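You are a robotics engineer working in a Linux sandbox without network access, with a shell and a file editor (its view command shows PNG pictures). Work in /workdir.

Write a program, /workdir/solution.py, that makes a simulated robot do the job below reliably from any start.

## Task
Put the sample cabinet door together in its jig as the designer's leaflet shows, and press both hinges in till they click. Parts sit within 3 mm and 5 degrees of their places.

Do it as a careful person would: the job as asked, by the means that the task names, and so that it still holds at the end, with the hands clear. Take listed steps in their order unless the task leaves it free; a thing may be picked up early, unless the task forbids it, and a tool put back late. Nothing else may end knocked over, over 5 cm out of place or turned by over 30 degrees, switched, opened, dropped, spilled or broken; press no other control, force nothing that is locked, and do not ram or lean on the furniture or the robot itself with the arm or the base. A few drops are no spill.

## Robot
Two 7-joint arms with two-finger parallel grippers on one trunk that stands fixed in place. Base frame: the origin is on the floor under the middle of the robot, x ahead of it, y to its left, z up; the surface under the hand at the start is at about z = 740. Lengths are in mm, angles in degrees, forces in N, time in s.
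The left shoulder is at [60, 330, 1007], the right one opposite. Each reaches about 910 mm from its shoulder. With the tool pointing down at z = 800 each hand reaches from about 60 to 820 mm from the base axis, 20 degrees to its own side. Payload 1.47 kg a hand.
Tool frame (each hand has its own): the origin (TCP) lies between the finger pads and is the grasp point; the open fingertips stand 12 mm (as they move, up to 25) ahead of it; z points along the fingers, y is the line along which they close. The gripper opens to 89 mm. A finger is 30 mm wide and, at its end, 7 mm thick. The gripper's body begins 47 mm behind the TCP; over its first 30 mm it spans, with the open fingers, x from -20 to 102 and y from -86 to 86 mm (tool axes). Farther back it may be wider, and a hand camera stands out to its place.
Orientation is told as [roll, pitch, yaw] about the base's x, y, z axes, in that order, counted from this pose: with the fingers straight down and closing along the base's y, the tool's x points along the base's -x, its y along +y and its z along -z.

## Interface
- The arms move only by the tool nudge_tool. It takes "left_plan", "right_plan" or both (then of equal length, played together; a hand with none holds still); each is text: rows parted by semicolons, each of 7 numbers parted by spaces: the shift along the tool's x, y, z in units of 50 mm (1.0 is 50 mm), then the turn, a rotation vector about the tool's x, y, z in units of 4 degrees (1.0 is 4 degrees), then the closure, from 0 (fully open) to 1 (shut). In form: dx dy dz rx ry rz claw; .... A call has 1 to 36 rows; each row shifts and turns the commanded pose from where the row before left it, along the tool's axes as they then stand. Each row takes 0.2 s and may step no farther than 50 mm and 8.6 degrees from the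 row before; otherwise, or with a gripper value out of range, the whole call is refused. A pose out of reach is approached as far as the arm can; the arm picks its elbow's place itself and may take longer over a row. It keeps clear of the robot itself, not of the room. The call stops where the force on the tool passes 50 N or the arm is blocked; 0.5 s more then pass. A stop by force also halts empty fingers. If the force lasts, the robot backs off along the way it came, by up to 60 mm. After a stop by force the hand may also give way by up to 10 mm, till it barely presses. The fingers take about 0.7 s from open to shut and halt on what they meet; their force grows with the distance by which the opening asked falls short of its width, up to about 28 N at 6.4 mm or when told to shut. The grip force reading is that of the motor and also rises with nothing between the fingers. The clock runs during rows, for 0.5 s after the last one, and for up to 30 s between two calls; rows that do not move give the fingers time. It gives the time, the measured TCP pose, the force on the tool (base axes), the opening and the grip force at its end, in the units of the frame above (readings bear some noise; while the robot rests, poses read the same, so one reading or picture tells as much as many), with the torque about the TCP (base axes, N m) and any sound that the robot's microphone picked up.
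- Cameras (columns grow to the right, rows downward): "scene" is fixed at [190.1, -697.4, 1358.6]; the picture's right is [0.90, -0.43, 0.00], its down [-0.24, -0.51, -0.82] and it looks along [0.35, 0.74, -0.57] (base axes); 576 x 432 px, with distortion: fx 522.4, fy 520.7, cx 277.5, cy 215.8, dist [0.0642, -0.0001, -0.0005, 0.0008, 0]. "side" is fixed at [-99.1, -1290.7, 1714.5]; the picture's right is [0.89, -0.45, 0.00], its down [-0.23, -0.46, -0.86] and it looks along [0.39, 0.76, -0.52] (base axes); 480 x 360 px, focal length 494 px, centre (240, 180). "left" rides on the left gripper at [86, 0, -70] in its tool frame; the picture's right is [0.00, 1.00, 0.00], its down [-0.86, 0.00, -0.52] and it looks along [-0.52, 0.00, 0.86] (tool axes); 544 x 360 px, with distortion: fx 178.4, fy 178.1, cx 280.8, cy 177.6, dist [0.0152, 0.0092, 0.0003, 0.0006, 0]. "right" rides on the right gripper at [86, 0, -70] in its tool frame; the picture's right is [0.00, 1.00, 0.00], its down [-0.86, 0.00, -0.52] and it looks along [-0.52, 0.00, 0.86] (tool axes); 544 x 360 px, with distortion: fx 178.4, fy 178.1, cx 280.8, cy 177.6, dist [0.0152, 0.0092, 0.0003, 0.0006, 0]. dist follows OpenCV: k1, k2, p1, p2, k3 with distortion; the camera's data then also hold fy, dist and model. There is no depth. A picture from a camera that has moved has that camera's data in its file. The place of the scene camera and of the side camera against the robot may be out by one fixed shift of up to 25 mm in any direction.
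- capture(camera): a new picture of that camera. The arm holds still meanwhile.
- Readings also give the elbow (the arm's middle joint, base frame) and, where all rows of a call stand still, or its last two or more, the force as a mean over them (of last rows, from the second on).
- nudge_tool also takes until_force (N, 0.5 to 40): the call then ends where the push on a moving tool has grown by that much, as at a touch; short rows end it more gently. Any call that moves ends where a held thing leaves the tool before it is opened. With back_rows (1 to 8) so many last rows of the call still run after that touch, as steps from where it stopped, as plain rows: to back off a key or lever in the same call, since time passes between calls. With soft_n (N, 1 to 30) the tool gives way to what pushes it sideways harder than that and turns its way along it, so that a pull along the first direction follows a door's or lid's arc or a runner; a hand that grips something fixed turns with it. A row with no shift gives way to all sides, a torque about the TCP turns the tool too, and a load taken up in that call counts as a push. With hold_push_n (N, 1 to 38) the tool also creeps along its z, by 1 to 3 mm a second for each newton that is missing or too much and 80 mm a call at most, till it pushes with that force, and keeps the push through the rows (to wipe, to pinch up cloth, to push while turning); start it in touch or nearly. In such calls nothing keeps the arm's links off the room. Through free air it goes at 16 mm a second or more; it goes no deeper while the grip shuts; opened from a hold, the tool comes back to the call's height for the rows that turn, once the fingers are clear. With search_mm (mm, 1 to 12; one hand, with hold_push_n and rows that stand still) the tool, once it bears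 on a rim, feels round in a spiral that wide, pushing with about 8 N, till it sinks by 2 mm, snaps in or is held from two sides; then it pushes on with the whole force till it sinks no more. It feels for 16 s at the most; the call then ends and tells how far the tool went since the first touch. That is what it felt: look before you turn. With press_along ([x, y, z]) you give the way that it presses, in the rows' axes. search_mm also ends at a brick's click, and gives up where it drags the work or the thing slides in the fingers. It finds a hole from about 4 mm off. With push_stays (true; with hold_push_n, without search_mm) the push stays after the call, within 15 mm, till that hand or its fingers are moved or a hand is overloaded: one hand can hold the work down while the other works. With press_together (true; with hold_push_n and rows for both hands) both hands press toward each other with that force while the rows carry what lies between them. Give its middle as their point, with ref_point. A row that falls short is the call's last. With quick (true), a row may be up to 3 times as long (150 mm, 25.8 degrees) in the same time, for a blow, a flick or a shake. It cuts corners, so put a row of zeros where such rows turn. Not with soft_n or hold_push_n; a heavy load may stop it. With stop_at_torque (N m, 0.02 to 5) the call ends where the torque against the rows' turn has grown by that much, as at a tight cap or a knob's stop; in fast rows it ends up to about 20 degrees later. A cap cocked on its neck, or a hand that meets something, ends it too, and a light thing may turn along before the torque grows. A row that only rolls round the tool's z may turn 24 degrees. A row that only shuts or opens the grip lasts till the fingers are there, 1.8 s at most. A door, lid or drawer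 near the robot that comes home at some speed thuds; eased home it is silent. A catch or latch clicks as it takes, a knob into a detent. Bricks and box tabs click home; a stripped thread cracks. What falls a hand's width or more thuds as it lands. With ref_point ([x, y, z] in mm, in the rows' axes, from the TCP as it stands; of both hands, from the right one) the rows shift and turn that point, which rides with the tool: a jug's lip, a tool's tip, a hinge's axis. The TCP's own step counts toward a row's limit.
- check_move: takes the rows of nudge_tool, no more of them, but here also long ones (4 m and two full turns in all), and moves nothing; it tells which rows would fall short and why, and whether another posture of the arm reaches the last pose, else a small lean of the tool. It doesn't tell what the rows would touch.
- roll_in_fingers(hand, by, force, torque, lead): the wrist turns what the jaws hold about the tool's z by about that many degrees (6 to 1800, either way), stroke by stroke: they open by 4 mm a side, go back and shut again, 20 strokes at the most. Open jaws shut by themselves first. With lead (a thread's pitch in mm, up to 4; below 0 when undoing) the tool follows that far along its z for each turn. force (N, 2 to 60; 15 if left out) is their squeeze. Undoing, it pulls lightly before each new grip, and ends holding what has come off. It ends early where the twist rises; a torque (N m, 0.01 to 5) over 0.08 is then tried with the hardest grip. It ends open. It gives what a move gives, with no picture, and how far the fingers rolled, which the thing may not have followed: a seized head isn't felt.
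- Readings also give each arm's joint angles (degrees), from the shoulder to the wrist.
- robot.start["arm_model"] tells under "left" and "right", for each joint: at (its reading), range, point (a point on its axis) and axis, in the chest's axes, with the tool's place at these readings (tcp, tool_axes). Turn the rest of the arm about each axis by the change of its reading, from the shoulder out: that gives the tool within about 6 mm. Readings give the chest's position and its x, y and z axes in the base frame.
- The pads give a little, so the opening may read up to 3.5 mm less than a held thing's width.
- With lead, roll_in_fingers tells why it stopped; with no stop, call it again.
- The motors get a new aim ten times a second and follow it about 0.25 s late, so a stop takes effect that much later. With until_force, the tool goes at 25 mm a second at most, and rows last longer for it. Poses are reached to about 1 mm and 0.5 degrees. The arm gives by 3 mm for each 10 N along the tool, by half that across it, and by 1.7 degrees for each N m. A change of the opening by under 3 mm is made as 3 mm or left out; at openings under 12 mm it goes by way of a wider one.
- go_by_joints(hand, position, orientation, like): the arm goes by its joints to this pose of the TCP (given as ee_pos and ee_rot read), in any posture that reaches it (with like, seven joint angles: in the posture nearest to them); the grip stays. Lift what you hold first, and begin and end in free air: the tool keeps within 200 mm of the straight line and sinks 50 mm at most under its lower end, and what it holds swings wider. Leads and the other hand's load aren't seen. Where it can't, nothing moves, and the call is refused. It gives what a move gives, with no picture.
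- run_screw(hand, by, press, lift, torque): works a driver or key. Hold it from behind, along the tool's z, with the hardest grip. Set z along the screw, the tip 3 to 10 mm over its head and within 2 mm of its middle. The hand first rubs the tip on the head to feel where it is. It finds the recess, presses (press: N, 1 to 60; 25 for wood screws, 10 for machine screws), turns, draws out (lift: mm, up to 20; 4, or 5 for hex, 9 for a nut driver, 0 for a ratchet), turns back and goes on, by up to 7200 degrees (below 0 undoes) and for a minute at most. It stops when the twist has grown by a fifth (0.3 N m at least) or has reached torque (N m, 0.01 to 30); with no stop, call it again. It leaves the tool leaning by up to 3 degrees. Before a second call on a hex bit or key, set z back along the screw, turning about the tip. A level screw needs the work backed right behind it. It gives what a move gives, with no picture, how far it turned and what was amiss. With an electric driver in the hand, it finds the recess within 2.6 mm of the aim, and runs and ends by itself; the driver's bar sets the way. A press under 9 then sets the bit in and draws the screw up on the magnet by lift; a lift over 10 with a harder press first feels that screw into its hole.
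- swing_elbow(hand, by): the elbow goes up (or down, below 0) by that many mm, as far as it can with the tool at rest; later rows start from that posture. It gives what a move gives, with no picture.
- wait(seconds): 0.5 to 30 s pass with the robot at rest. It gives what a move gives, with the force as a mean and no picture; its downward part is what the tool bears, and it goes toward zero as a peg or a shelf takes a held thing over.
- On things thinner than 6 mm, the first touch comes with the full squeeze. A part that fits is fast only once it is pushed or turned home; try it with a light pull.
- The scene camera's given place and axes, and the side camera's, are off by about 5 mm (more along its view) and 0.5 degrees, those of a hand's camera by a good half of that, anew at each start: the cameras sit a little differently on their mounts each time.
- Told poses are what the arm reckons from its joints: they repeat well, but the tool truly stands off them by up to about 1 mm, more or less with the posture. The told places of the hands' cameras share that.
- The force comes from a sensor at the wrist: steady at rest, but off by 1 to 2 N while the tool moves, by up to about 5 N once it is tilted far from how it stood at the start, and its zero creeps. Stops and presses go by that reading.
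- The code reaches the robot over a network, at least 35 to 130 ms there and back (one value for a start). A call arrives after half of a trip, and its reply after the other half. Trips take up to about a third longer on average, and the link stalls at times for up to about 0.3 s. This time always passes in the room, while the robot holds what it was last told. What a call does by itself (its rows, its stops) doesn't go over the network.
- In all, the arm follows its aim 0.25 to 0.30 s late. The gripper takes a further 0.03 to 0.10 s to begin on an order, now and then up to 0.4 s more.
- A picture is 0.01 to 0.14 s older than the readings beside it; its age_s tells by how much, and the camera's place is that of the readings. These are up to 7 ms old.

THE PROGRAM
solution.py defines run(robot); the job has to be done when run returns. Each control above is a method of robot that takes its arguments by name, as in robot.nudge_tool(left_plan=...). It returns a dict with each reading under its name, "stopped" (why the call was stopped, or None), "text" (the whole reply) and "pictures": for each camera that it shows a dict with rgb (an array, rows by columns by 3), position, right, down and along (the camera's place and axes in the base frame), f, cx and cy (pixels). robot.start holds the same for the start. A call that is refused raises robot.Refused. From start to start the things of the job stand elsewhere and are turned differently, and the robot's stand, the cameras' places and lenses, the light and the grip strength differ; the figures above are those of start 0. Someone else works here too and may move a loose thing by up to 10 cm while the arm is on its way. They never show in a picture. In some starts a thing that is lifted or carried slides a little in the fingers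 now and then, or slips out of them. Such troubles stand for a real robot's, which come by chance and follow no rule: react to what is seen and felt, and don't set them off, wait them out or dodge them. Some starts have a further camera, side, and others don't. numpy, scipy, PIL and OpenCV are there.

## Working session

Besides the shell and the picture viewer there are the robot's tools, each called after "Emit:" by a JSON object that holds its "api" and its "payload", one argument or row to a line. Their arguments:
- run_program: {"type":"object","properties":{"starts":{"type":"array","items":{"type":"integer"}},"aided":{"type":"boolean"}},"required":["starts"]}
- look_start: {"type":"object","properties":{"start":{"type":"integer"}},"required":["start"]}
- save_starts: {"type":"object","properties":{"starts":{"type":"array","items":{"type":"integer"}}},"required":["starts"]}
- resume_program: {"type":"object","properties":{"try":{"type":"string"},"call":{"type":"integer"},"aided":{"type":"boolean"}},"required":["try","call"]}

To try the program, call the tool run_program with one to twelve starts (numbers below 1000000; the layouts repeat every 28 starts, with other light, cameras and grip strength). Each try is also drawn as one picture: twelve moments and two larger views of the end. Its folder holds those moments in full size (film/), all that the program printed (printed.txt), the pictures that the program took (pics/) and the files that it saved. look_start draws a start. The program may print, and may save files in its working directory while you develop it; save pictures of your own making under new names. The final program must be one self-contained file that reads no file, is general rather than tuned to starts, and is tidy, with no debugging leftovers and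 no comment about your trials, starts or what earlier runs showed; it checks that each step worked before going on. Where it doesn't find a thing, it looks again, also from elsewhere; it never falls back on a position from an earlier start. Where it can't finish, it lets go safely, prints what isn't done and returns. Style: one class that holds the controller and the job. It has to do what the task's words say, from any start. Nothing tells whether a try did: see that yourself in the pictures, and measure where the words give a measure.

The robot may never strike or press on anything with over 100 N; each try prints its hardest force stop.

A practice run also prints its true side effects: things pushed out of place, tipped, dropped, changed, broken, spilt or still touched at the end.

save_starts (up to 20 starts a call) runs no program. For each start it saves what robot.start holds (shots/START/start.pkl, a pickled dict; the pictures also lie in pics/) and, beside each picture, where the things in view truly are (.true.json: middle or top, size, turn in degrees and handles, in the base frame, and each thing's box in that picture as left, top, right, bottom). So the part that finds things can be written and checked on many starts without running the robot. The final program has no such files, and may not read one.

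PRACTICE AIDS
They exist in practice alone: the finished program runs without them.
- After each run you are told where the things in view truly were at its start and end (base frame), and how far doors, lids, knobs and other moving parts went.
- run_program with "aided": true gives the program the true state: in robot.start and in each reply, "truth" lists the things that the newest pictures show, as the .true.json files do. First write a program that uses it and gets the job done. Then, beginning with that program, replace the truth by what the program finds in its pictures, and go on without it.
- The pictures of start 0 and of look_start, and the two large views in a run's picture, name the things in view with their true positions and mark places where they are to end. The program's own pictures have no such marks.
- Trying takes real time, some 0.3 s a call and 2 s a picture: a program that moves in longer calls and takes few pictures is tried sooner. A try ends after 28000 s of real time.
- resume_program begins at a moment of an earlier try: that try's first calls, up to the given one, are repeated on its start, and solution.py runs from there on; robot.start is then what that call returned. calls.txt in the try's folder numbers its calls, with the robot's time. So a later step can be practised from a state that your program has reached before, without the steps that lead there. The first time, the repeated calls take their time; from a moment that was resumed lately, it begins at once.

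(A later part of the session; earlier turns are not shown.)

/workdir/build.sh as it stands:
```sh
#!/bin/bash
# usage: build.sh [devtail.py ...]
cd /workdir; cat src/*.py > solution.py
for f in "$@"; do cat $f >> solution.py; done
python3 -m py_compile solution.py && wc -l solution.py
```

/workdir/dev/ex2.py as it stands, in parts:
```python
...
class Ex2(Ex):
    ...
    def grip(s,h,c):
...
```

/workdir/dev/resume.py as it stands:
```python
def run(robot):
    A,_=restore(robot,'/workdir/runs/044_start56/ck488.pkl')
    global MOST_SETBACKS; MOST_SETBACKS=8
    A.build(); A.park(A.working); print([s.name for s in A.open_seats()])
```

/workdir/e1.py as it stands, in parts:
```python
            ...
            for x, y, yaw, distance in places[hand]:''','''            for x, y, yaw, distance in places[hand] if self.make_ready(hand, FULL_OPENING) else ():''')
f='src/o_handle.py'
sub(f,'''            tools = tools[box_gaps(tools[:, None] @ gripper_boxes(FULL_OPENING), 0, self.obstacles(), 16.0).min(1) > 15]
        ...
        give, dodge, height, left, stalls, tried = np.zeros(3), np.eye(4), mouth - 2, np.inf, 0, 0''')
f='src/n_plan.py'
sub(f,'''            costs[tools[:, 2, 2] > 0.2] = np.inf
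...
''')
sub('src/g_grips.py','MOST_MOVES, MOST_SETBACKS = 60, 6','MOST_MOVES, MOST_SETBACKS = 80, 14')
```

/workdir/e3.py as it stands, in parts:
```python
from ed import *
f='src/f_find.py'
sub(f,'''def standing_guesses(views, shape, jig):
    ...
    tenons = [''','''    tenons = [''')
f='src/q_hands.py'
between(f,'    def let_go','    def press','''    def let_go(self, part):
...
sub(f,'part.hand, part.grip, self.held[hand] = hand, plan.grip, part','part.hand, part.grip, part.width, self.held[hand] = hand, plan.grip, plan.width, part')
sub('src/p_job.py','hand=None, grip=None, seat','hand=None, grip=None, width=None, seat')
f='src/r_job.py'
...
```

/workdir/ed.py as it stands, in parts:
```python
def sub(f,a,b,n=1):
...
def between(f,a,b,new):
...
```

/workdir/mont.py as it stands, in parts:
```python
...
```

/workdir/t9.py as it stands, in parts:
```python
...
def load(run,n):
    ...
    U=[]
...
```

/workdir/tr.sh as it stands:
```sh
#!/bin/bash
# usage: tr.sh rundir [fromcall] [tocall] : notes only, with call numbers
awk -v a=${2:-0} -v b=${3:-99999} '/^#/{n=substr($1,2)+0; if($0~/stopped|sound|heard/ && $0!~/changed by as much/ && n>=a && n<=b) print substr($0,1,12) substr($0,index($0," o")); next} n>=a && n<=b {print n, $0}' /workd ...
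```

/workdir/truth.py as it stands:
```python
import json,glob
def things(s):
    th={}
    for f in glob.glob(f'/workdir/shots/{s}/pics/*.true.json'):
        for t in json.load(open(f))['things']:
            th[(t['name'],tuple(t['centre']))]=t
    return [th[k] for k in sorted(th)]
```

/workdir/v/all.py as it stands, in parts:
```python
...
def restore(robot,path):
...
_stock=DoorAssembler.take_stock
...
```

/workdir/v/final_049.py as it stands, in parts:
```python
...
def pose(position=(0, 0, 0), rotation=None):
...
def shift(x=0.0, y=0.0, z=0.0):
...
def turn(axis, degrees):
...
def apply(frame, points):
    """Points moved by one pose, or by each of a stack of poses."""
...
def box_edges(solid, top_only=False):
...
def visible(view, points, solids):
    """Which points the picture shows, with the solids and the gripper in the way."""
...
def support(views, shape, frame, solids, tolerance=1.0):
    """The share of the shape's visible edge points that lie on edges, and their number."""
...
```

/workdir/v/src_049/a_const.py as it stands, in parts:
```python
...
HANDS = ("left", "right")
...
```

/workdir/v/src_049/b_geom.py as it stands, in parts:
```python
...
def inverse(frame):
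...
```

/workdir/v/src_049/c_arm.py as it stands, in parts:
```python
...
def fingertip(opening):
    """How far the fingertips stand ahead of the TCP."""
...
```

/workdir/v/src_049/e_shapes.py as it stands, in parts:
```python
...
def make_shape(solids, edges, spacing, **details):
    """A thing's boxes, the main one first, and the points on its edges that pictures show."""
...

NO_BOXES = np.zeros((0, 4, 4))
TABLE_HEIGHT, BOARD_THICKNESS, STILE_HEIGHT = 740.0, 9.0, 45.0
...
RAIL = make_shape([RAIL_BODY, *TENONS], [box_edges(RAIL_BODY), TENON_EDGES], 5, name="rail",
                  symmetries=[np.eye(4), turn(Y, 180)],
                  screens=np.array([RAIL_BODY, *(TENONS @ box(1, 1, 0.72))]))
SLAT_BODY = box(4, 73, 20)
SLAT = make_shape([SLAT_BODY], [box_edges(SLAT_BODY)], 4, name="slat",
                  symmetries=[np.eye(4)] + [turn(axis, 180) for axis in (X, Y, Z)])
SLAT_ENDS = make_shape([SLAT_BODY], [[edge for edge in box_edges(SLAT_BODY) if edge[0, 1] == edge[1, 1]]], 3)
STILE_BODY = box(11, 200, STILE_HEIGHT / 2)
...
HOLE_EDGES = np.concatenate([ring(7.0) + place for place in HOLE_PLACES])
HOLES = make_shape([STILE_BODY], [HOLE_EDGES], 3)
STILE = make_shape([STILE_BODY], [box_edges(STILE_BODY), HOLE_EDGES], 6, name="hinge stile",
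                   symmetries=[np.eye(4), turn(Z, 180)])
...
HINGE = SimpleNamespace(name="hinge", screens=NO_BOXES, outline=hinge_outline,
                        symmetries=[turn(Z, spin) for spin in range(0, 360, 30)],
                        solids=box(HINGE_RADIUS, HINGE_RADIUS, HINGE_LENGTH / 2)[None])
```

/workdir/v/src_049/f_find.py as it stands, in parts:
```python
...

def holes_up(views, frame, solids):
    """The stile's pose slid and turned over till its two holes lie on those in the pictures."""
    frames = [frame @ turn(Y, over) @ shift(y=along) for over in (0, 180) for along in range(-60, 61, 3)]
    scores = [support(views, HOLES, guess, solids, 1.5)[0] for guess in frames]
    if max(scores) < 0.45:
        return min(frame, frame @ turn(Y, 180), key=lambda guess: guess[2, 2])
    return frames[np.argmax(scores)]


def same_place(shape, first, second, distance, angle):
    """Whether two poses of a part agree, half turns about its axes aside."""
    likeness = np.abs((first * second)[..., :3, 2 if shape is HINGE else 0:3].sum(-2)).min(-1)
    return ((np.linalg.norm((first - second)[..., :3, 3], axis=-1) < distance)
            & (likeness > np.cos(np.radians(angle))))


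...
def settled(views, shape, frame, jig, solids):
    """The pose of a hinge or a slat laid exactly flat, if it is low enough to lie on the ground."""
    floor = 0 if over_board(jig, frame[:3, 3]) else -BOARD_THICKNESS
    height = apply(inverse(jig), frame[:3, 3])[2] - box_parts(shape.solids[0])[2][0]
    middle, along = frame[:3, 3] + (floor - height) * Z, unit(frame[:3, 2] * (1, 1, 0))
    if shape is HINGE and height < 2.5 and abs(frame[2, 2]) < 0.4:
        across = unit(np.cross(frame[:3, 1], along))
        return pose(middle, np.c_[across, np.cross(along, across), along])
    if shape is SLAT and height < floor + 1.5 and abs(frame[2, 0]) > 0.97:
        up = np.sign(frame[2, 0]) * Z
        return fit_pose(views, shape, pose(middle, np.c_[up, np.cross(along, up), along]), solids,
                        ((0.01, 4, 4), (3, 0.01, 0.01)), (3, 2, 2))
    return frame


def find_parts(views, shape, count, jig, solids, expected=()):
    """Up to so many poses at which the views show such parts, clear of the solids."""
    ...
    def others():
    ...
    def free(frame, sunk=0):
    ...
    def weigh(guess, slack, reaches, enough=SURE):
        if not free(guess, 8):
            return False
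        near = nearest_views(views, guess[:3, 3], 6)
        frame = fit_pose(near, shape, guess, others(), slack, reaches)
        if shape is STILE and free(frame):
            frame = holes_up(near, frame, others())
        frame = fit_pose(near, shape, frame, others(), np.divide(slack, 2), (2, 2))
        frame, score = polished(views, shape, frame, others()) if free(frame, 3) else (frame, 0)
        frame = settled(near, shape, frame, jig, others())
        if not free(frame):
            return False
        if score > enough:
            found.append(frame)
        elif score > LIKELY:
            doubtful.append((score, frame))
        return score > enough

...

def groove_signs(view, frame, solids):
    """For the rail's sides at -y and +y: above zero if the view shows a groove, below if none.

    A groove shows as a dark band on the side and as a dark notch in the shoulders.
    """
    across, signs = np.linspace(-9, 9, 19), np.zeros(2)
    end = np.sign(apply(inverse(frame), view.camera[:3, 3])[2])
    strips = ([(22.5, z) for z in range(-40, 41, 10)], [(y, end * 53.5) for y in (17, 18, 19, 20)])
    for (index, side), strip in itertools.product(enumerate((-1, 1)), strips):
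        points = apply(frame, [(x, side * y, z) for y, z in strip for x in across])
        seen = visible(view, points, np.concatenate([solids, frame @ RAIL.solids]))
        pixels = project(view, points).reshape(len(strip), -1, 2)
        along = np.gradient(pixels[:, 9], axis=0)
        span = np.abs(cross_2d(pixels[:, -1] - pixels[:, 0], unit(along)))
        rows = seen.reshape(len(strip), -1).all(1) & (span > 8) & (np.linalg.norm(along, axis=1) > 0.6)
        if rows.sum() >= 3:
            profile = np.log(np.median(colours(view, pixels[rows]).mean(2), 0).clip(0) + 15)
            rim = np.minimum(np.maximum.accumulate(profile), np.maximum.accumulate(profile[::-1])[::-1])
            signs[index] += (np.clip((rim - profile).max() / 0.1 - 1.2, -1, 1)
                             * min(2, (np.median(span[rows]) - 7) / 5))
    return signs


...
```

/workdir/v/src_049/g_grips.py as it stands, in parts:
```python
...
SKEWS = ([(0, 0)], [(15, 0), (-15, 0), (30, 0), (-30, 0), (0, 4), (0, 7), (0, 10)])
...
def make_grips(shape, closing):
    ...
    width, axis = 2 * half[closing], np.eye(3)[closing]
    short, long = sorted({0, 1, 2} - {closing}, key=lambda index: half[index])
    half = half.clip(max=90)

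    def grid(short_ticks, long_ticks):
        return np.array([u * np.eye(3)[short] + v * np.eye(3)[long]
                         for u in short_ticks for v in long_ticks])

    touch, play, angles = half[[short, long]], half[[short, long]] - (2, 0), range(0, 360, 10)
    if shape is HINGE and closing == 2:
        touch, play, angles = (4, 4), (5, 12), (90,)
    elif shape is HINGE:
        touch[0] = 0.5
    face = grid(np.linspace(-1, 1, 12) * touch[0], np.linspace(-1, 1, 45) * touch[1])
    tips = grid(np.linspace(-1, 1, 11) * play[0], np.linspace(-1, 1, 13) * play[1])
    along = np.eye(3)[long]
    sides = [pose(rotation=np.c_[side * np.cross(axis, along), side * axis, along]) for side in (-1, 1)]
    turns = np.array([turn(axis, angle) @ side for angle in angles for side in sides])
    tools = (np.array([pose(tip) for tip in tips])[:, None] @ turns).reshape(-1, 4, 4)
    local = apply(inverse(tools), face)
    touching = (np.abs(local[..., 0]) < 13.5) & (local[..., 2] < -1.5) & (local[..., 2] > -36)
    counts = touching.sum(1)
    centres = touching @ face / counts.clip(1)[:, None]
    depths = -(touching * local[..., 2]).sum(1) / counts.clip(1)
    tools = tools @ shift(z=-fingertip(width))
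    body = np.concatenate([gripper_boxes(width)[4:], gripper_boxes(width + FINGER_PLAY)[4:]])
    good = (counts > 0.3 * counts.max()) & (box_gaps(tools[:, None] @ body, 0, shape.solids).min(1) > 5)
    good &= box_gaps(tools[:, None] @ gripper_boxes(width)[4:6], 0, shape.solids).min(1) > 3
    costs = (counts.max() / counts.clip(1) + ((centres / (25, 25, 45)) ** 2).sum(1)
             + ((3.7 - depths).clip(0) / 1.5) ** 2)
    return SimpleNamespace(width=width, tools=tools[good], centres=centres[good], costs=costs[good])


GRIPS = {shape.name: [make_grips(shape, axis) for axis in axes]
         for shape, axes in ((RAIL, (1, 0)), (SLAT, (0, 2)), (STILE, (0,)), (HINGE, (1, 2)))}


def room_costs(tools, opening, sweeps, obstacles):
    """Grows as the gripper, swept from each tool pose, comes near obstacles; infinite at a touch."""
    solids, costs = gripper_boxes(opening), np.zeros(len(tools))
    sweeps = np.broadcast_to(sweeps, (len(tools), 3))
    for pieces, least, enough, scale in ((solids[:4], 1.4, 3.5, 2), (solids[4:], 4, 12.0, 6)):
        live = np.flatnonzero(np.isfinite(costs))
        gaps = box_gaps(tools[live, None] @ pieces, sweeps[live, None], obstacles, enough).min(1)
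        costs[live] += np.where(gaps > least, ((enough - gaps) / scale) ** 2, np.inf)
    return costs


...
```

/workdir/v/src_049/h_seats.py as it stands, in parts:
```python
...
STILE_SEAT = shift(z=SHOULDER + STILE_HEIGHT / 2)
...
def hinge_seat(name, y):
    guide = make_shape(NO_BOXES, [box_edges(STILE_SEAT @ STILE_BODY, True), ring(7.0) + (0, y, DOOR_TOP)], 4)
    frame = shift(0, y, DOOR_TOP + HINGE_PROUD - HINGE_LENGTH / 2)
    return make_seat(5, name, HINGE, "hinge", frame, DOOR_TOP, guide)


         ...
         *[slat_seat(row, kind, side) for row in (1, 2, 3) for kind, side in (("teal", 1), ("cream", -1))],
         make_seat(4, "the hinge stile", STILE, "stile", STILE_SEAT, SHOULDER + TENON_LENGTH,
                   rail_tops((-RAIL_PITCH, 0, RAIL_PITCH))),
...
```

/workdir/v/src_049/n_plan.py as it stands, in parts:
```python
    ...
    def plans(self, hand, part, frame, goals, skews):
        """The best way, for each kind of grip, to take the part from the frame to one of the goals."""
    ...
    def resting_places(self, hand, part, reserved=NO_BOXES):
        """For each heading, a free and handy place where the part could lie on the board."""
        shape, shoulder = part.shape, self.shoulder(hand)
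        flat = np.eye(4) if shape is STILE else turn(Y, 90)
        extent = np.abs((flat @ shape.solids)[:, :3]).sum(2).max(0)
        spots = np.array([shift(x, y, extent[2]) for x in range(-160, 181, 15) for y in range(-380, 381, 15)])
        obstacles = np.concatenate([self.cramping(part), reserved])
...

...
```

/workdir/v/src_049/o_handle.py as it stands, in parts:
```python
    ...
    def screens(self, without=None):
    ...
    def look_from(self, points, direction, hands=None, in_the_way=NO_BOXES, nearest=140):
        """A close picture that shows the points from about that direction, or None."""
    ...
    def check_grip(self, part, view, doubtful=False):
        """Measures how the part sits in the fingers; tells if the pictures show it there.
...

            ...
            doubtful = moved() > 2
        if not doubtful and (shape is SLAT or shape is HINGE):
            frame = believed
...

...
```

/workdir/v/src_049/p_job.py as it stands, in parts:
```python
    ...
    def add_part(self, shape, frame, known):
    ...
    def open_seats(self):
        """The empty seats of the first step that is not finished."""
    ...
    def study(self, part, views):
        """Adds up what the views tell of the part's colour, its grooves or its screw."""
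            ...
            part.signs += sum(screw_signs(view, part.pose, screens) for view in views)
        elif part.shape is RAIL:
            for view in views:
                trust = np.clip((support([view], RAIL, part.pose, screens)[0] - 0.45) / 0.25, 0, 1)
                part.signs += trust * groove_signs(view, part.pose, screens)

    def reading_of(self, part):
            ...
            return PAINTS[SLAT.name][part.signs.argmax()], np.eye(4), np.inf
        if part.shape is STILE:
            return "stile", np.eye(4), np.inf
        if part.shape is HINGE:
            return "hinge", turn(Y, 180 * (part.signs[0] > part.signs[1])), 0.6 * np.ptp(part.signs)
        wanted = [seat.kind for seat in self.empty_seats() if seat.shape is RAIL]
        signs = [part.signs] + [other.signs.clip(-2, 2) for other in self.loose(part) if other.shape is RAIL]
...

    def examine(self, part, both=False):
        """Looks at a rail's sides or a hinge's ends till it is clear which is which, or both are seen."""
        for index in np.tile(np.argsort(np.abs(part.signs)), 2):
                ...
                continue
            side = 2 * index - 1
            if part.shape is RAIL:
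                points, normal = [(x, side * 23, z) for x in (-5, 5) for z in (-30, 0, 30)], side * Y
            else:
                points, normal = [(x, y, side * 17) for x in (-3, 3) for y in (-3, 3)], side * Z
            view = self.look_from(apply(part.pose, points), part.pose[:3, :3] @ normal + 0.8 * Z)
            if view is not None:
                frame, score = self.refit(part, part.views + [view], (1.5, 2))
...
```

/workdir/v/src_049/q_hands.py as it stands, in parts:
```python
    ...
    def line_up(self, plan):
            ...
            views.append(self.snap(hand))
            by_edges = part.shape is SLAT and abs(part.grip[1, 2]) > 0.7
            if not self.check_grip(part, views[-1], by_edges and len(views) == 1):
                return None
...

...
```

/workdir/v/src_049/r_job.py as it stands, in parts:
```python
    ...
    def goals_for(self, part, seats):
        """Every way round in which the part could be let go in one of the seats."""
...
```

Emit:
{"api": "run_program", "payload": {
  "starts": [124,126]
}}

```text
start 124: the program ran to its end; ended at 1162 s after 776 calls; force stops 0; side effects: none; picture: runs/049_start124/film.png
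truly, at the start (base frame, mm): end rail middle [507.0, -117.0, 760.0], turned 177.0 degrees; middle rail middle [456.0, -184.0, 755.0], turned -149.0 degrees; end rail middle [815.0, -100.0, 760.0], turned -121.0 degrees; beadboard slat middle [535.0, 330.0, 769.0], turned -90.0 degrees; beadboard slat middle [643.0, 330.0, 769.0], turned -90.0 degrees; beadboard slat middle [805.0, 330.0, 769.0], turned -90.0 degrees; beadboard slat middle [589.0, 330.0, 769.0], turned -90.0 degrees; beadboard slat middle [697.0, 330.0, 769.0], turned -90.0 degrees; beadboard slat middle [751.0, 330.0, 769.0], turned -90.0 degrees; hinge stile middle [545.0, 20.0, 771.0], turned -89.0 degrees; barrel hinge middle [513.0, -415.0, 747.0], turned -93.0 degrees; barrel hinge middle [712.0, -273.0, 756.0], turned 101.0 degrees; knob stile middle [650.0, 20.0, 771.0], turned -90.0 degrees; door kit board middle [675.0, 20.0, 756.0], turned -90.0 degrees
truly, at the end (base frame, mm): end rail middle [665.0, 198.0, 847.0], turned -90.0 degrees; middle rail middle [665.0, 20.0, 847.0], turned 90.0 degrees; end rail middle [666.0, -158.0, 847.0], turned 90.0 degrees; beadboard slat middle [665.0, 109.0, 846.0], turned -90.0 degrees; beadboard slat middle [665.0, 110.0, 806.0], turned -90.0 degrees; beadboard slat middle [666.0, 109.0, 886.0], turned -90.0 degrees; beadboard slat middle [665.0, -69.0, 806.0], turned 90.0 degrees; beadboard slat middle [666.0, -69.0, 886.0], turned -90.0 degrees; beadboard slat middle [666.0, -68.0, 846.0], turned 90.0 degrees; hinge stile middle [666.0, 20.0, 923.0], turned -90.0 degrees; barrel hinge middle [666.0, -110.0, 947.0], turned -146.0 degrees; barrel hinge middle [666.0, 150.0, 947.0], turned 169.0 degrees
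truly, parts that move: drink can ring pull turns from 0 (shut) to 100 (open) degrees: -0 at the start, -0 to -0 on the way, -0 at the end
The door is assembled.

start 126: the program ran to its end; ended at 1152 s after 768 calls; force stops 0; side effects: none; picture: runs/049_start126/film.png
truly, at the start (base frame, mm): end rail middle [448.0, -182.0, 760.0], turned -170.0 degrees; middle rail middle [803.0, -170.0, 760.0], turned -155.0 degrees; end rail middle [665.0, -273.0, 760.0], turned 175.0 degrees; beadboard slat middle [485.0, 280.0, 769.0], turned -90.0 degrees; beadboard slat middle [593.0, 280.0, 769.0], turned -90.0 degrees; beadboard slat middle [755.0, 280.0, 769.0], turned -90.0 degrees; beadboard slat middle [539.0, 280.0, 769.0], turned -90.0 degrees; beadboard slat middle [647.0, 280.0, 769.0], turned -90.0 degrees; beadboard slat middle [701.0, 280.0, 769.0], turned -90.0 degrees; hinge stile middle [495.0, -30.0, 771.0], turned -89.0 degrees; barrel hinge middle [725.0, -392.0, 756.0], turned 47.0 degrees; barrel hinge middle [577.0, -410.0, 756.0], turned 34.0 degrees; knob stile middle [600.0, -30.0, 771.0], turned -90.0 degrees; door kit board middle [625.0, -30.0, 756.0], turned -90.0 degrees
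truly, at the end (base frame, mm): end rail middle [615.0, 147.0, 847.0], turned -90.0 degrees; middle rail middle [615.0, -30.0, 847.0], turned 89.0 degrees; end rail middle [614.0, -208.0, 847.0], turned 90.0 degrees; beadboard slat middle [615.0, 58.0, 846.0], turned -90.0 degrees; beadboard slat middle [615.0, 59.0, 806.0], turned -90.0 degrees; beadboard slat middle [615.0, 59.0, 886.0], turned -90.0 degrees; beadboard slat middle [614.0, -118.0, 846.0], turned 90.0 degrees; beadboard slat middle [615.0, -119.0, 886.0], turned -90.0 degrees; beadboard slat middle [614.0, -118.0, 806.0], turned -90.0 degrees; hinge stile middle [615.0, -30.0, 923.0], turned -90.0 degrees; barrel hinge middle [615.0, 100.0, 947.0], turned 168.0 degrees; barrel hinge middle [614.0, -160.0, 947.0], turned -169.0 degrees
The door is assembled.
```

```bash
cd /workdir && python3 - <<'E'
exec(open('ed.py').read())
f='src/e_shapes.py'
sub(f,'''SLAT_ENDS = make_shape([SLAT_BODY], [[edge for edge in box_edges(SLAT_BODY) if edge[0, 1] == edge[1, 1]]], 3)''','''SLAT_ENDS = make_shape([SLAT_BODY], [end_edges(SLAT_BODY)], 3)''')
sub(f,'''HOLES = make_shape([STILE_BODY], [HOLE_EDGES], 3)''','''STILE_MARKS = make_shape([STILE_BODY], [end_edges(STILE_BODY), HOLE_EDGES], 3)''')
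sub(f,'''NO_BOXES = np.zeros''','''def end_edges(solid):
    """The edges of a box's two faces across y."""
    return [edge for edge in box_edges(solid) if edge[0, 1] == edge[1, 1]]


NO_BOXES = np.zeros''')
f='src/f_find.py'
between(f,'def holes_up(','def same_place(','''def on_marks(views, frame, solids):
    """The stile's pose, its holes not downward, slid till its ends and holes lie on the pictures'."""
    frame = max(frame, frame @ turn(Y, 180), key=lambda guess: guess[2, 2])
    return max((frame @ shift(y=along) for along in range(-90, 91, 3)),
               key=lambda guess: support(views, STILE_MARKS, guess, solids, 1.5)[0])


''')
sub(f,"frame = holes_up(near, frame, others())","frame = on_marks(near, frame, others())")
sub(f,"        if shape is STILE and free(frame):","        if shape is STILE and free(frame, 3):")
sub(f,'"""The pose of a hinge or a slat laid exactly flat, if it is low enough to lie on the ground."""','"""The pose of a part other than a rail laid exactly flat, if it is low enough to lie on the ground."""')
sub(f,"    if shape is SLAT and height < floor + 1.5 and","    if (shape is SLAT or shape is STILE) and height < floor + 1.5 and")
sub(f,'''    """For the rail's sides at -y and +y: above zero if the view shows a groove, below if none.

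    A groove shows as a dark band on the side and as a dark notch in the shoulders.
''','''    """For a rail's sides at -y and +y: above zero if the view shows a groove, below if none.

    A groove shows as a dark band on the side and as a dark notch in the shoulders. The solids
    include the part's own.
''')
sub(f,"seen = visible(view, points, np.concatenate([solids, frame @ RAIL.solids]))","seen = visible(view, points, solids)")
sub(f,'''def groove_signs(''','''def as_rail(part):
    """A frame in which the part's grooves run like a rail's; the stile's one groove is at +y."""
    return part.pose @ turn(X, -90 * (part.shape is STILE))


def groove_signs(''')
f='src/p_job.py'
sub(f,'''        elif part.shape is RAIL:
            for view in views:
                trust = np.clip((support([view], RAIL, part.pose, screens)[0] - 0.45) / 0.25, 0, 1)
                part.signs += trust * groove_signs(view, part.pose, screens)
''','''        else:
            solids = np.concatenate([screens, part.pose @ part.shape.solids])
            for view in views:
                trust = np.clip((support([view], part.shape, part.pose, screens)[0] - 0.45) / 0.25, 0, 1)
                part.signs += trust * groove_signs(view, as_rail(part), solids)
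''')
sub(f,'''        if part.shape is STILE:
            return "stile", np.eye(4), np.inf
        if part.shape is HINGE:
            return "hinge", turn(Y, 180 * (part.signs[0] > part.signs[1])), 0.6 * np.ptp(part.signs)
''','''        if part.shape is not RAIL:
            return part.shape.name, turn(Y, 180 * (part.signs[0] > part.signs[1])), 0.6 * np.ptp(part.signs)
''')
sub(f,'"""Looks at a rail\'s sides or a hinge\'s ends till it is clear which is which, or both are seen."""','"""Looks at a part\'s sides, or a hinge\'s ends, till it is clear which is which, or both are seen."""')
sub(f,'''            side = 2 * index - 1
            if part.shape is RAIL:
                points, normal = [(x, side * 23, z) for x in (-5, 5) for z in (-30, 0, 30)], side * Y
            else:
                points, normal = [(x, y, side * 17) for x in (-3, 3) for y in (-3, 3)], side * Z
            view = self.look_from(apply(part.pose, points), part.pose[:3, :3] @ normal + 0.8 * Z)
''','''            side, frame = 2 * index - 1, as_rail(part)
            if part.shape is HINGE:
                points, normal = [(x, y, side * 17) for x in (-3, 3) for y in (-3, 3)], side * Z
            else:
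                points, normal = [(x, side * 23, z) for x in (-5, 5) for z in (-30, 0, 30)], side * Y
            view = self.look_from(apply(frame, points), frame[:3, :3] @ normal + 0.8 * Z)
''')
sub('src/h_seats.py','STILE, "stile", STILE_SEAT','STILE, STILE.name, STILE_SEAT')
sub('src/h_seats.py','HINGE, "hinge", frame','HINGE, HINGE.name, frame')
f='src/g_grips.py'
sub(f,"(STILE, (0,))","(STILE, (0, 2))")
sub(f,'''    elif shape is HINGE:
        touch[0] = 0.5
''','''    elif shape is HINGE:
        touch[0] = 0.5
    elif shape is STILE and closing == 2:
        play[0], least, angles = 10, 0.15, (90, 270)
''')
sub(f,"    touch, play, angles = half[[short, long]], half[[short, long]] - (2, 0), range(0, 360, 10)","    touch, play, least, angles = half[[short, long]], half[[short, long]] - (2, 0), 0.3, range(0, 360, 10)")
sub(f,"(counts > 0.3 * counts.max())","(counts > least * counts.max())")
sub('src/n_plan.py',"flat = np.eye(4) if shape is STILE else turn(Y, 90)","flat = np.eye(4) if shape is STILE and abs(part.pose[2, 2]) > 0.7 else turn(Y, 90)")
f='src/o_handle.py'
sub(f,"        if not doubtful and (shape is SLAT or shape is HINGE):","        if not doubtful and (shape is SLAT or shape is HINGE or held_by_edges(part)):")
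sub('src/q_hands.py','''            by_edges = part.shape is SLAT and abs(part.grip[1, 2]) > 0.7
            if not self.check_grip(part, views[-1], by_edges and len(views) == 1):''','''            if not self.check_grip(part, views[-1], held_by_edges(part) and len(views) == 1):''')
sub('src/g_grips.py','def room_costs(','''def held_by_edges(part):
    """Whether the fingers hold a slat or the stile from above and below, as it sits in the door."""
    return part.shape is not HINGE and abs(part.grip[1, 2]) > 0.7


def room_costs(''')
E
cat > t33.py <<'E'
exec(open('dv.py').read())
import sys
for f in sys.argv[1:]:
    A,_=restore(None,f); A.note=lambda *a,**k:None
    if any(p.shape is STILE and p.seat for p in A.parts): continue
    known=[p for p in A.parts if p.shape is STILE and not p.refuted]
    A.parts=[p for p in A.parts if p.shape is not STILE and p.seat]
    t0=time.time()
    fr=find_parts(A.views,STILE,1,A.jig,A.screens())
    tf=f[:f.rindex('/')]+'/true'+f[f.rindex('/')+3:]
    T=[t for t in pickle.load(open(tf,'rb')) if t['name']=='hinge stile'] if os.path.exists(tf) else []
    if not fr: print(f[5:],'NONE',T[-1:]); continue
    A.add_part(STILE,fr[0],[]); p=A.parts[-1]; A.study(p,A.views)
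    print(f[5:],'%.0fs'%(time.time()-t0),'err',(T[-1]['centre']-p.pose[:3,3]).round(1) if T else None,'z',p.pose[:3,2].round(1),'signs',p.signs.round(1),flush=True)
E
python3 t33.py runs/048_start119/st*.pkl > v/o1.txt 2>&1 & python3 t33.py $(ls runs/04[48]_start*/st0[23]*.pkl runs/03[3-8]_start*/st0[23]*.pkl) > v/o2.txt 2>&1; wait; cat v/o1.txt v/o2.txt
```

```text
048_start119/st037.pkl 3s err [ 0.2  0.7 -0.2] z [-0.  0.  1.] signs [-3.1  0. ]
048_start119/st1037.pkl 6s err [-0.2  0.2  0.1] z [-1.   0.2  0. ] signs [0. 0.]
048_start119/st1105.pkl 5s err [-0.4 -0.2 -0. ] z [-1.   0.2  0. ] signs [0. 0.]
048_start119/st1162.pkl 4s err [ 0.  -0.6  0.2] z [-1.   0.3  0. ] signs [0. 0.]
048_start119/st1226.pkl 5s err [ 0.3 -0.   0.1] z [-1.   0.3  0. ] signs [0. 0.]
048_start119/st1285.pkl 12s err [0.  0.4 0.2] z [-0.9  0.4  0. ] signs [0. 0.]
048_start119/st1350.pkl 5s err [-0.7 -0.2 -1.5] z [-0.9  0.4  0. ] signs [0. 0.]
048_start119/st1414.pkl 10s err [-1.1 -0.3 -2.3] z [-0.8  0.6  0. ] signs [0. 0.]
048_start119/st1467.pkl 12s err [-0.6 -0.1 -1.6] z [-0.8  0.6  0. ] signs [0. 0.]
048_start119/st1517.pkl 7s err [-1.  -0.4 -2.1] z [-0.8  0.6  0. ] signs [0. 0.]
048_start119/st481.pkl 3s err [ 0.2 -0.3  0.2] z [-1.  0.  0.] signs [0. 0.]
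048_start119/st539.pkl 3s err [0.  0.2 0.1] z [-1.   0.1  0. ] signs [0. 0.]
048_start119/st604.pkl 3s err [-0.4 -0.4  0. ] z [-1.   0.1  0. ] signs [0. 0.]
048_start119/st663.pkl 3s err [-0.2 -0.1  0.2] z [-1.   0.1  0. ] signs [0. 0.]
048_start119/st730.pkl 3s err [ 0.5 -0.3  0.1] z [-1.   0.1 -0. ] signs [0. 0.]
048_start119/st788.pkl 4s err [0.5 0.3 0.1] z [-1.   0.1  0. ] signs [0. 0.]
048_start119/st855.pkl 4s err [ 0.2 -0.3  0.2] z [-1.   0.1  0. ] signs [0. 0.]
048_start119/st915.pkl 3s err [ 0.5 -0.   0.1] z [-1.   0.1  0. ] signs [0. 0.]
048_start119/st979.pkl 3s err [0.2 0.4 0.1] z [-1.   0.1  0. ] signs [0. 0.]
035_start59/st031.pkl 3s err [ 0.1  0.1 -0.2] z [ 0. -0.  1.] signs [-3.2  0. ]
035_start60/st029.pkl 2s err [-0.1  0.3 -1. ] z [-0.  0.  1.] signs [-4.4  0. ]
035_start62/st030.pkl 2s err [-0.1  0.2 -1. ] z [0. 0. 1.] signs [-3.8  0. ]
035_start63/st030.pkl 2s err [-0.1 -0.1 -1.1] z [0. 0. 1.] signs [-4.9  0. ]
035_start65/st030.pkl 3s err [ 0.2  0.3 -0.9] z [0. 0. 1.] signs [-5.3  0. ]
035_start68/st029.pkl 3s err [ 0.5 -0.1  0.1] z [0. 0. 1.] signs [-4.4  0. ]
035_start75/st030.pkl 2s err [-0.1  0.5 -1.9] z [ 0. -0.  1.] signs [-3.9  0. ]
035_start77/st032.pkl 3s err [-0.4 -0.1 -1.2] z [0. 0. 1.] signs [-4.3  0. ]
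044_start56/st030.pkl 3s err [-0.2 -0.3 -0.5] z [-0.  0.  1.] signs [-3.8  0. ]
044_start70/st032.pkl 2s err [ 0.2  0.6 -0.7] z [ 0. -0.  1.] signs [-3.3  0. ]
044_start73/st030.pkl 2s err [-0.1 -0.6 -1. ] z [0. 0. 1.] signs [-4.3  0. ]
044_start74/st029.pkl 1s err [ 0.   0.6 -1.1] z [0. 0. 1.] signs [-5.8  0. ]
044_start78/st030.pkl 2s err [ 0.5 -0.3 -0.9] z [0. 0. 1.] signs [-4.9  0. ]
044_start81/st031.pkl 1s err [-0.1  0.6 -1. ] z [0. 0. 1.] signs [-3.4  0. ]
044_start82/st030.pkl 2s err [-0.5  0.6 -1. ] z [0. 0. 1.] signs [-3.7  0. ]
044_start83/st031.pkl 3s err [ 0.   0.3 -1.1] z [0. 0. 1.] signs [-6.1  0. ]
048_start115/st039.pkl 2s err [ 0.1 -0.  -0.6] z [0. 0. 1.] signs [-3.9  0. ]
048_start116/st035.pkl 3s err [ 0.4  0.1 -0.9] z [0. 0. 1.] signs [-4.9  0. ]
048_start118/st036.pkl 3s err [ 0.1  0.1 -0.7] z [0. 0. 1.] signs [-3.7  0. ]
048_start119/st037.pkl 3s err [ 0.2  0.7 -0.2] z [-0.  0.  1.] signs [-3.1  0. ]
048_start121/st039.pkl 3s err [-0.2  0.5 -0.9] z [0. 0. 1.] signs [-5.7  0. ]
048_start56/st034.pkl 4s err [-0.1 -0.2 -0.5] z [-0.  0.  1.] signs [-3.8  0. ]
048_start73/st039.pkl 2s err [ 0.2 -0.5 -0.6] z [0. 0. 1.] signs [-4.4  0. ]
```

```bash
cd /workdir && cat > t34.py <<'E'
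exec(open('dv.py').read())
import sys
for f in sys.argv[1:]:
  A,_=restore(None,f); A.note=lambda *a,**k:None
  for p in A.parts:
    if p.shape is STILE: p.refuted=True
  _stock(A,A.views)
  p=[p for p in A.parts if p.shape is STILE][0]
  for sg in ((2,0),(0,2)):
    p.signs=np.array(sg,float); t0=time.time()
    goals=A.goals_for(p,A.open_seats())
    for h in HANDS:
      for pl in A.plans(h,p,p.pose,goals,SKEWS[0]):
        print(f[5:],sg,h,'%.1f'%pl.cost,np.array(pl.detail),pl.width,inverse(pl.grip)[:3,2:].T.ravel(),pl.pick_joints.round(),pl.place_joints.round(),'%.0fs'%(time.time()-t0))
print(len(GRIPS['hinge stile'][1].tools), np.unique((GRIPS['hinge stile'][1].tools@shift(z=fingertip(45)))[:,0,3].round(1)))
E
python3 t34.py runs/048_start119/st481.pkl
```

```text
048_start119/st481.pkl (2, 0) left 15.1 [8.4  0.   6.74] 45.0 [-1.    0.    0.   29.42 45.    0.  ] [ 38.  12.   0. 135.  -0.  33. -54.] [  49.   14.   -3.  142. -131.   73.   73.] 0s
048_start119/st481.pkl (2, 0) right 15.1 [8.4  0.   6.73] 45.0 [ -1.     0.    -0.    29.42 -45.    -0.  ] [ 41.  15.   0. 131.   0.  34. -48.] [  53.   18.   -3.  136. -126.   73.   70.] 0s
048_start119/st481.pkl (0, 2) left 15.1 [8.4  0.   6.71] 45.0 [-1.    0.    0.   29.42 45.    0.  ] [ 38.  12.   0. 135.  -0.  33. -54.] [  57.   23.   -3.  128. -122.   73. -114.] 0s
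048_start119/st481.pkl (0, 2) right 15.1 [8.4  0.   6.67] 45.0 [ -1.     0.    -0.    29.42 -45.    -0.  ] [ 41.  15.   0. 131.   0.  34. -48.] [  61.   29.   -2.  118. -117.   73. -118.] 0s
460 [-10.  -8.  -6.  -4.  -2.   0.   2.   4.   6.   8.  10.]
```

```bash
cd /workdir && cat rs.sh; ls runs/048_start119/ck*.pkl | head -20 | xargs -n1 basename | tr '\n' ' '; ./rs.sh 048_start119 481 "[setattr(p,'refuted',True) for p in A.parts if p.shape is STILE]; A.take_stock(A.views)"; tail -12 solution.py
```

```text
#!/bin/bash
# usage: rs.sh rundirprefix call : build a solution that resumes from a checkpoint
d=$(ls -d /workdir/runs/$1*)
cat > /workdir/dev/resume.py <<F
def run(robot):
    A,_=restore(robot,'$d/ck$(printf %03d $2).pkl')
    $3
    A.build(); A.park(A.working); print([s.name for s in A.open_seats()])
F
/workdir/build.sh dev/log.py dev/resume.py
ck037.pkl ck098.pkl ck1037.pkl ck1105.pkl ck1162.pkl ck1226.pkl ck1285.pkl ck1350.pkl ck1414.pkl ck144.pkl ck1467.pkl ck203.pkl ck240.pkl ck273.pkl ck304.pkl ck333.pkl ck363.pkl ck397.pkl ck413.pkl ck481.pkl 2670 solution.py
            if d>3.5: self.note('FALSE',p.shape.name,p.pose[:3,3].round(),d,say=True)
    self.note('stocked',len(self.parts),'%.0fs'%(_time.time()-t0),say=len(self.parts)<12)
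DoorAssembler.take_stock=_ts
_survey=DoorAssembler.survey
def _sv(self,places,unseen):
    if places is SURVEY: self.robot.seen=[]
    return _survey(self,places,unseen)
DoorAssembler.survey=_sv
def run(robot):
    A,_=restore(robot,'/workdir/runs/048_start119/ck481.pkl')
    [setattr(p,'refuted',True) for p in A.parts if p.shape is STILE]; A.take_stock(A.views)
    A.build(); A.park(A.working); print([s.name for s in A.open_seats()])
```

Emit:
{"api": "resume_program", "payload": {
  "try": "048_start119",
  "call": 481,
  "aided": true
}}

```text
start 119: the program ran to its end; ended at 1095 s after 220 calls; force stops 0; side effects: none; picture: runs/050_start119/film.png
truly, at the start (base frame, mm): end rail middle [674.0, -153.0, 760.0], turned 173.0 degrees; middle rail middle [593.0, -128.0, 799.0], turned -89.0 degrees; end rail middle [735.0, -301.0, 760.0], turned 142.0 degrees; beadboard slat middle [435.0, 330.0, 769.0], turned -90.0 degrees; beadboard slat middle [543.0, 330.0, 769.0], turned -90.0 degrees; beadboard slat middle [705.0, 330.0, 769.0], turned -90.0 degrees; beadboard slat middle [489.0, 330.0, 769.0], turned -90.0 degrees; beadboard slat middle [597.0, 330.0, 769.0], turned -90.0 degrees; beadboard slat middle [651.0, 330.0, 769.0], turned -90.0 degrees; hinge stile middle [445.0, 20.0, 771.0], turned -89.0 degrees; barrel hinge middle [547.0, -286.0, 756.0], turned 148.0 degrees; barrel hinge middle [680.0, -56.0, 756.0], turned 148.0 degrees; knob stile middle [550.0, 20.0, 771.0], turned -90.0 degrees; door kit board middle [575.0, 20.0, 756.0], turned -90.0 degrees
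truly, at the end (base frame, mm): end rail middle [566.0, -157.0, 847.0], turned 90.0 degrees; middle rail middle [567.0, 21.0, 847.0], turned 90.0 degrees; end rail middle [567.0, 198.0, 847.0], turned -90.0 degrees; beadboard slat middle [567.0, 109.0, 886.0], turned -90.0 degrees; beadboard slat middle [567.0, 109.0, 846.0], turned -90.0 degrees; beadboard slat middle [567.0, 109.0, 806.0], turned -90.0 degrees; beadboard slat middle [566.0, -67.0, 886.0], turned -90.0 degrees; beadboard slat middle [566.0, -68.0, 846.0], turned -90.0 degrees; beadboard slat middle [566.0, -68.0, 806.0], turned -90.0 degrees; hinge stile middle [567.0, 21.0, 923.0], turned 90.0 degrees; barrel hinge middle [567.0, -109.0, 947.0], turned -162.0 degrees; barrel hinge middle [567.0, 151.0, 947.0], turned -168.0 degrees
truly, parts that move: drink can ring pull turns from 0 (shut) to 100 (open) degrees: -0 at the start, -0 to -0 on the way, -0 at the end
[]
```

```bash
cd /workdir; W=190 ./tr.sh 050_start119 | head -90
```

```text
 == checkpoint 481 stock
 in seat the hinge stile 0.18
 stock [('hinge stile', ([406., 16., 760.]), ([0., 0.])), ('hinge', ([679., -56., 756.]), ([0., 0.])), ('hinge', ([547., -286., 756.]), ([1.26, -1.31]))]
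 stocked 12 3s
 == checkpoint 481 ['the hinge stile']
486 examine -1 0.99 [-1.5 0. ]
488 examine 1 0.99 [-1.5 -0.09]
493 examine -1 1.00 [-1.96 -0.09]
493 early hinge stile 15.07 15.07
493 early hinge 7.91 7.85
493 plan right hinge stile the hinge stile 15.07 [8.4 0. 6.67] 0 45.00 [-1. 0. -0. 29.42 -45. -0. ] [-1.96 -0.09]
501 pick 40.00 1.00 [-0.26 1.02 1.91] 0.07
503 pick 0 1.00 [0.06 1.58 1.91] 0.03
513 grip1 1.02 [0.18 -0. -0.07 -0.16 0. -0.55] T[1.2 1. 0.2] tilt 0/0
518 grip2 1.01 [-0.87 1.34 0.03 -0.2 0.25 -0.22] T[0.4 2. 0.1] tilt 0/0
518 sight 0.84 49 [-0.24 0.42 -0.06] -0.01
520 grip1 0.98 [0.24 -0. -0.08 -0.15 0. -0.54] T[1.6 1.3 0.1] tilt 0/0
520 sight 0.83 118 [-0.55 0.26 0.32] -0.03
522 feel 16.00 16.27 [0. -0.1 0.4] [0. 0.] False
523 feel 13.70 13.26 [-0.4 -0.1 0. ] [0. 0.] False
524 feel 11.40 11.71 [-0.2 -0.1 0.2] [0. 0.] False
525 feel 8 8.41 [0.1 -0.2 0.1] [0. 0.] False
526 feel 5.70 6.09 [-0.2 -0.6 0.3] [0. 0.] False
527 feel 3.40 3.91 [-0.2 -0.4 0.2] [0. 0.] False
528 feel 1.10 1.91 [-0.2 -0.3 0.1] [0. 0.] False
529 feel -1.20 0.24 [-0.3 -0.6 1. ] [0. 0.] False
530 feel -3.50 0.10 [-1. -1.4 5.1] [0. 0.] False
530 left 0.10
533 seated 0.80
533 == checkpoint 533 ['the left hinge', 'the right hinge']
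540 examine -1 0.80 [1. 0.]
543 examine 1 0.79 [1. 0.]
546 examine -1 0.80 [1.94 0. ]
546 plan right hinge the left hinge 2.64 [1.99 0.1 0.56] 5 14.00 [1. 0. 0. -21.06 0. -13.33] [1.94 0. ]
549 pick 40.00 0.95 [-0.28 -0.01 -0. ] 0.29
551 pick 0 0.90 [-0.55 -0.06 -0. ] 0.83
561 grip1 0.40 [1.13 -0. -0.65 0. 0.49 -0. ] T[-0.8 -0.1 -0.8] tilt 0/1
561 sight 1.00 100 [0.1 1.03 0.28] -0.10
563 grip1 0.37 [0.55 0.05 -0.29 -0.01 0.49 0. ] T[-0.4 -0. 0.4] tilt 0/1
563 sight 1.00 201 [0.01 0.94 0.47] -0.11
565 feel 8.00 8.37 [0.1 -0.2 -0.1] [0. 0.] False
566 feel 5.70 5.97 [0.2 0. 0.1] [0. 0.] False
567 feel 3.40 3.77 [0. -0.3 -0.1] [0. 0.] False
568 feel 1.10 1.47 [0. 0. 0.1] [0. 0.] False
569 feel -1.20 -0.73 [0.2 -0.2 0. ] [0. 0.] False
569 left -0.73
572 == checkpoint 572 ['the left hinge', 'the right hinge']
581 press 9.84 [0. 0. 0.]
582 press 7.74 [0.3 0. -0.2]
583 press 4.64 [0.1 0. 0.1]
584 press 1.74 [0.1 -0.1 1.2]
585 press 1.64 [0.3 -0.3 4.8]
586 press 1.54 [-0.3 0.1 8.6]
587 press 1.44 [-1.1 0.8 12.3]
588 press 1.34 [-1.2 0.9 15.9]
#589 t923/36 o0.0 heard: snap
589 press 0.54 [-1.6 1.2 18.4]
590 pressed 0.54
590 == checkpoint 590 ['the right hinge']
590 plan right hinge None 7.91 [1.22 0.03 6.65] 0.00 32.00 [-1. 0. 0. 20.65 -4. 0. ] [1.26 -1.31]
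596 pick 40.00 0.85 [-0.25 -1.09 0. ] -0.17
598 pick 0 0.91 [-0.49 -1.72 0. ] 0.12
606 grip1 0.60 [-6.74 5.42 0. -0. 0. 0.01] T[5.4 -3.4 5.5] tilt 90/90
622 grip2 0.49 [-1.26 -0.41 0.31 -0.02 -0.01 0.02] T[-0.4 -0.3 -1.2] tilt 90/90
624 grip1 0.70 [-2.56 1.32 0.32 -0.01 -0.01 7.97] T[1.6 -0.4 1. ] tilt 90/90
635 grip2 0.65 [-0.52 -1.13 0.01 -0. 0.01 0.02] T[-0.6 -0.5 -1.3] tilt 90/90
637 feel -2.00 2.03 [-2.3 -1.9 8.1] [0. 0.] False
637 left 2.03
640 staged 0.84
640 == checkpoint 640 ['the right hinge']
640 plan left hinge the right hinge 2.64 [1.99 0.08 0.57] 5 14.00 [-1. -0. -0. 21.06 -0. -13.33] [1.26 -1.31]
646 pick 40.00 0.88 [-0.33 -1.32 0. ] -0.06
648 pick 0 0.95 [-1. -2.53 0. ] -0.16
657 grip1 0.82 [-3.53 -0.07 11.15 0.01 -20.52 0. ] T[-1.8 2.2 10.7] tilt 0/21
663 grip2 0.51 [-1.19 0.04 -1.48 -0. 5.74 0. ] T[1.5 2.1 -1.7] tilt 0/6
663 sight 0.99 107 [-0.53 -1.15 0.2 ] -0.35
665 grip1 0.25 [0.55 -0.02 1.03 0. -0.54 0. ] T[1.7 2.5 -0.1] tilt 6/1
674 grip2 0.61 [0.67 0.01 -1.53 -0. -4.06 -0. ] T[1.7 2.4 -2.9] tilt 6/4
674 sight 1.00 208 [-0.7 -1.28 0.12] -0.42
676 feel 8.00 8.31 [-0.2 0.3 0.4] [0. 0.] False
677 feel 5.70 6.01 [0.1 0. 0.7] [0. 0.] False
678 feel 3.40 3.71 [-0.2 -0.1 0.7] [0. 0.] False
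679 feel 1.10 1.61 [0. 0. 0.7] [0. 0.] False
680 feel -1.20 -0.79 [-0.1 -0.1 0.8] [0. 0.] False
680 left -0.79
683 == checkpoint 683 ['the right hinge']
691 press 9.69 [0. 0. 0.]
692 press 6.99 [0.1 -0.1 0. ]
693 press 3.69 [0.1 -0.1 0.2]
694 press 1.19 [0.1 0. 1. ]
```

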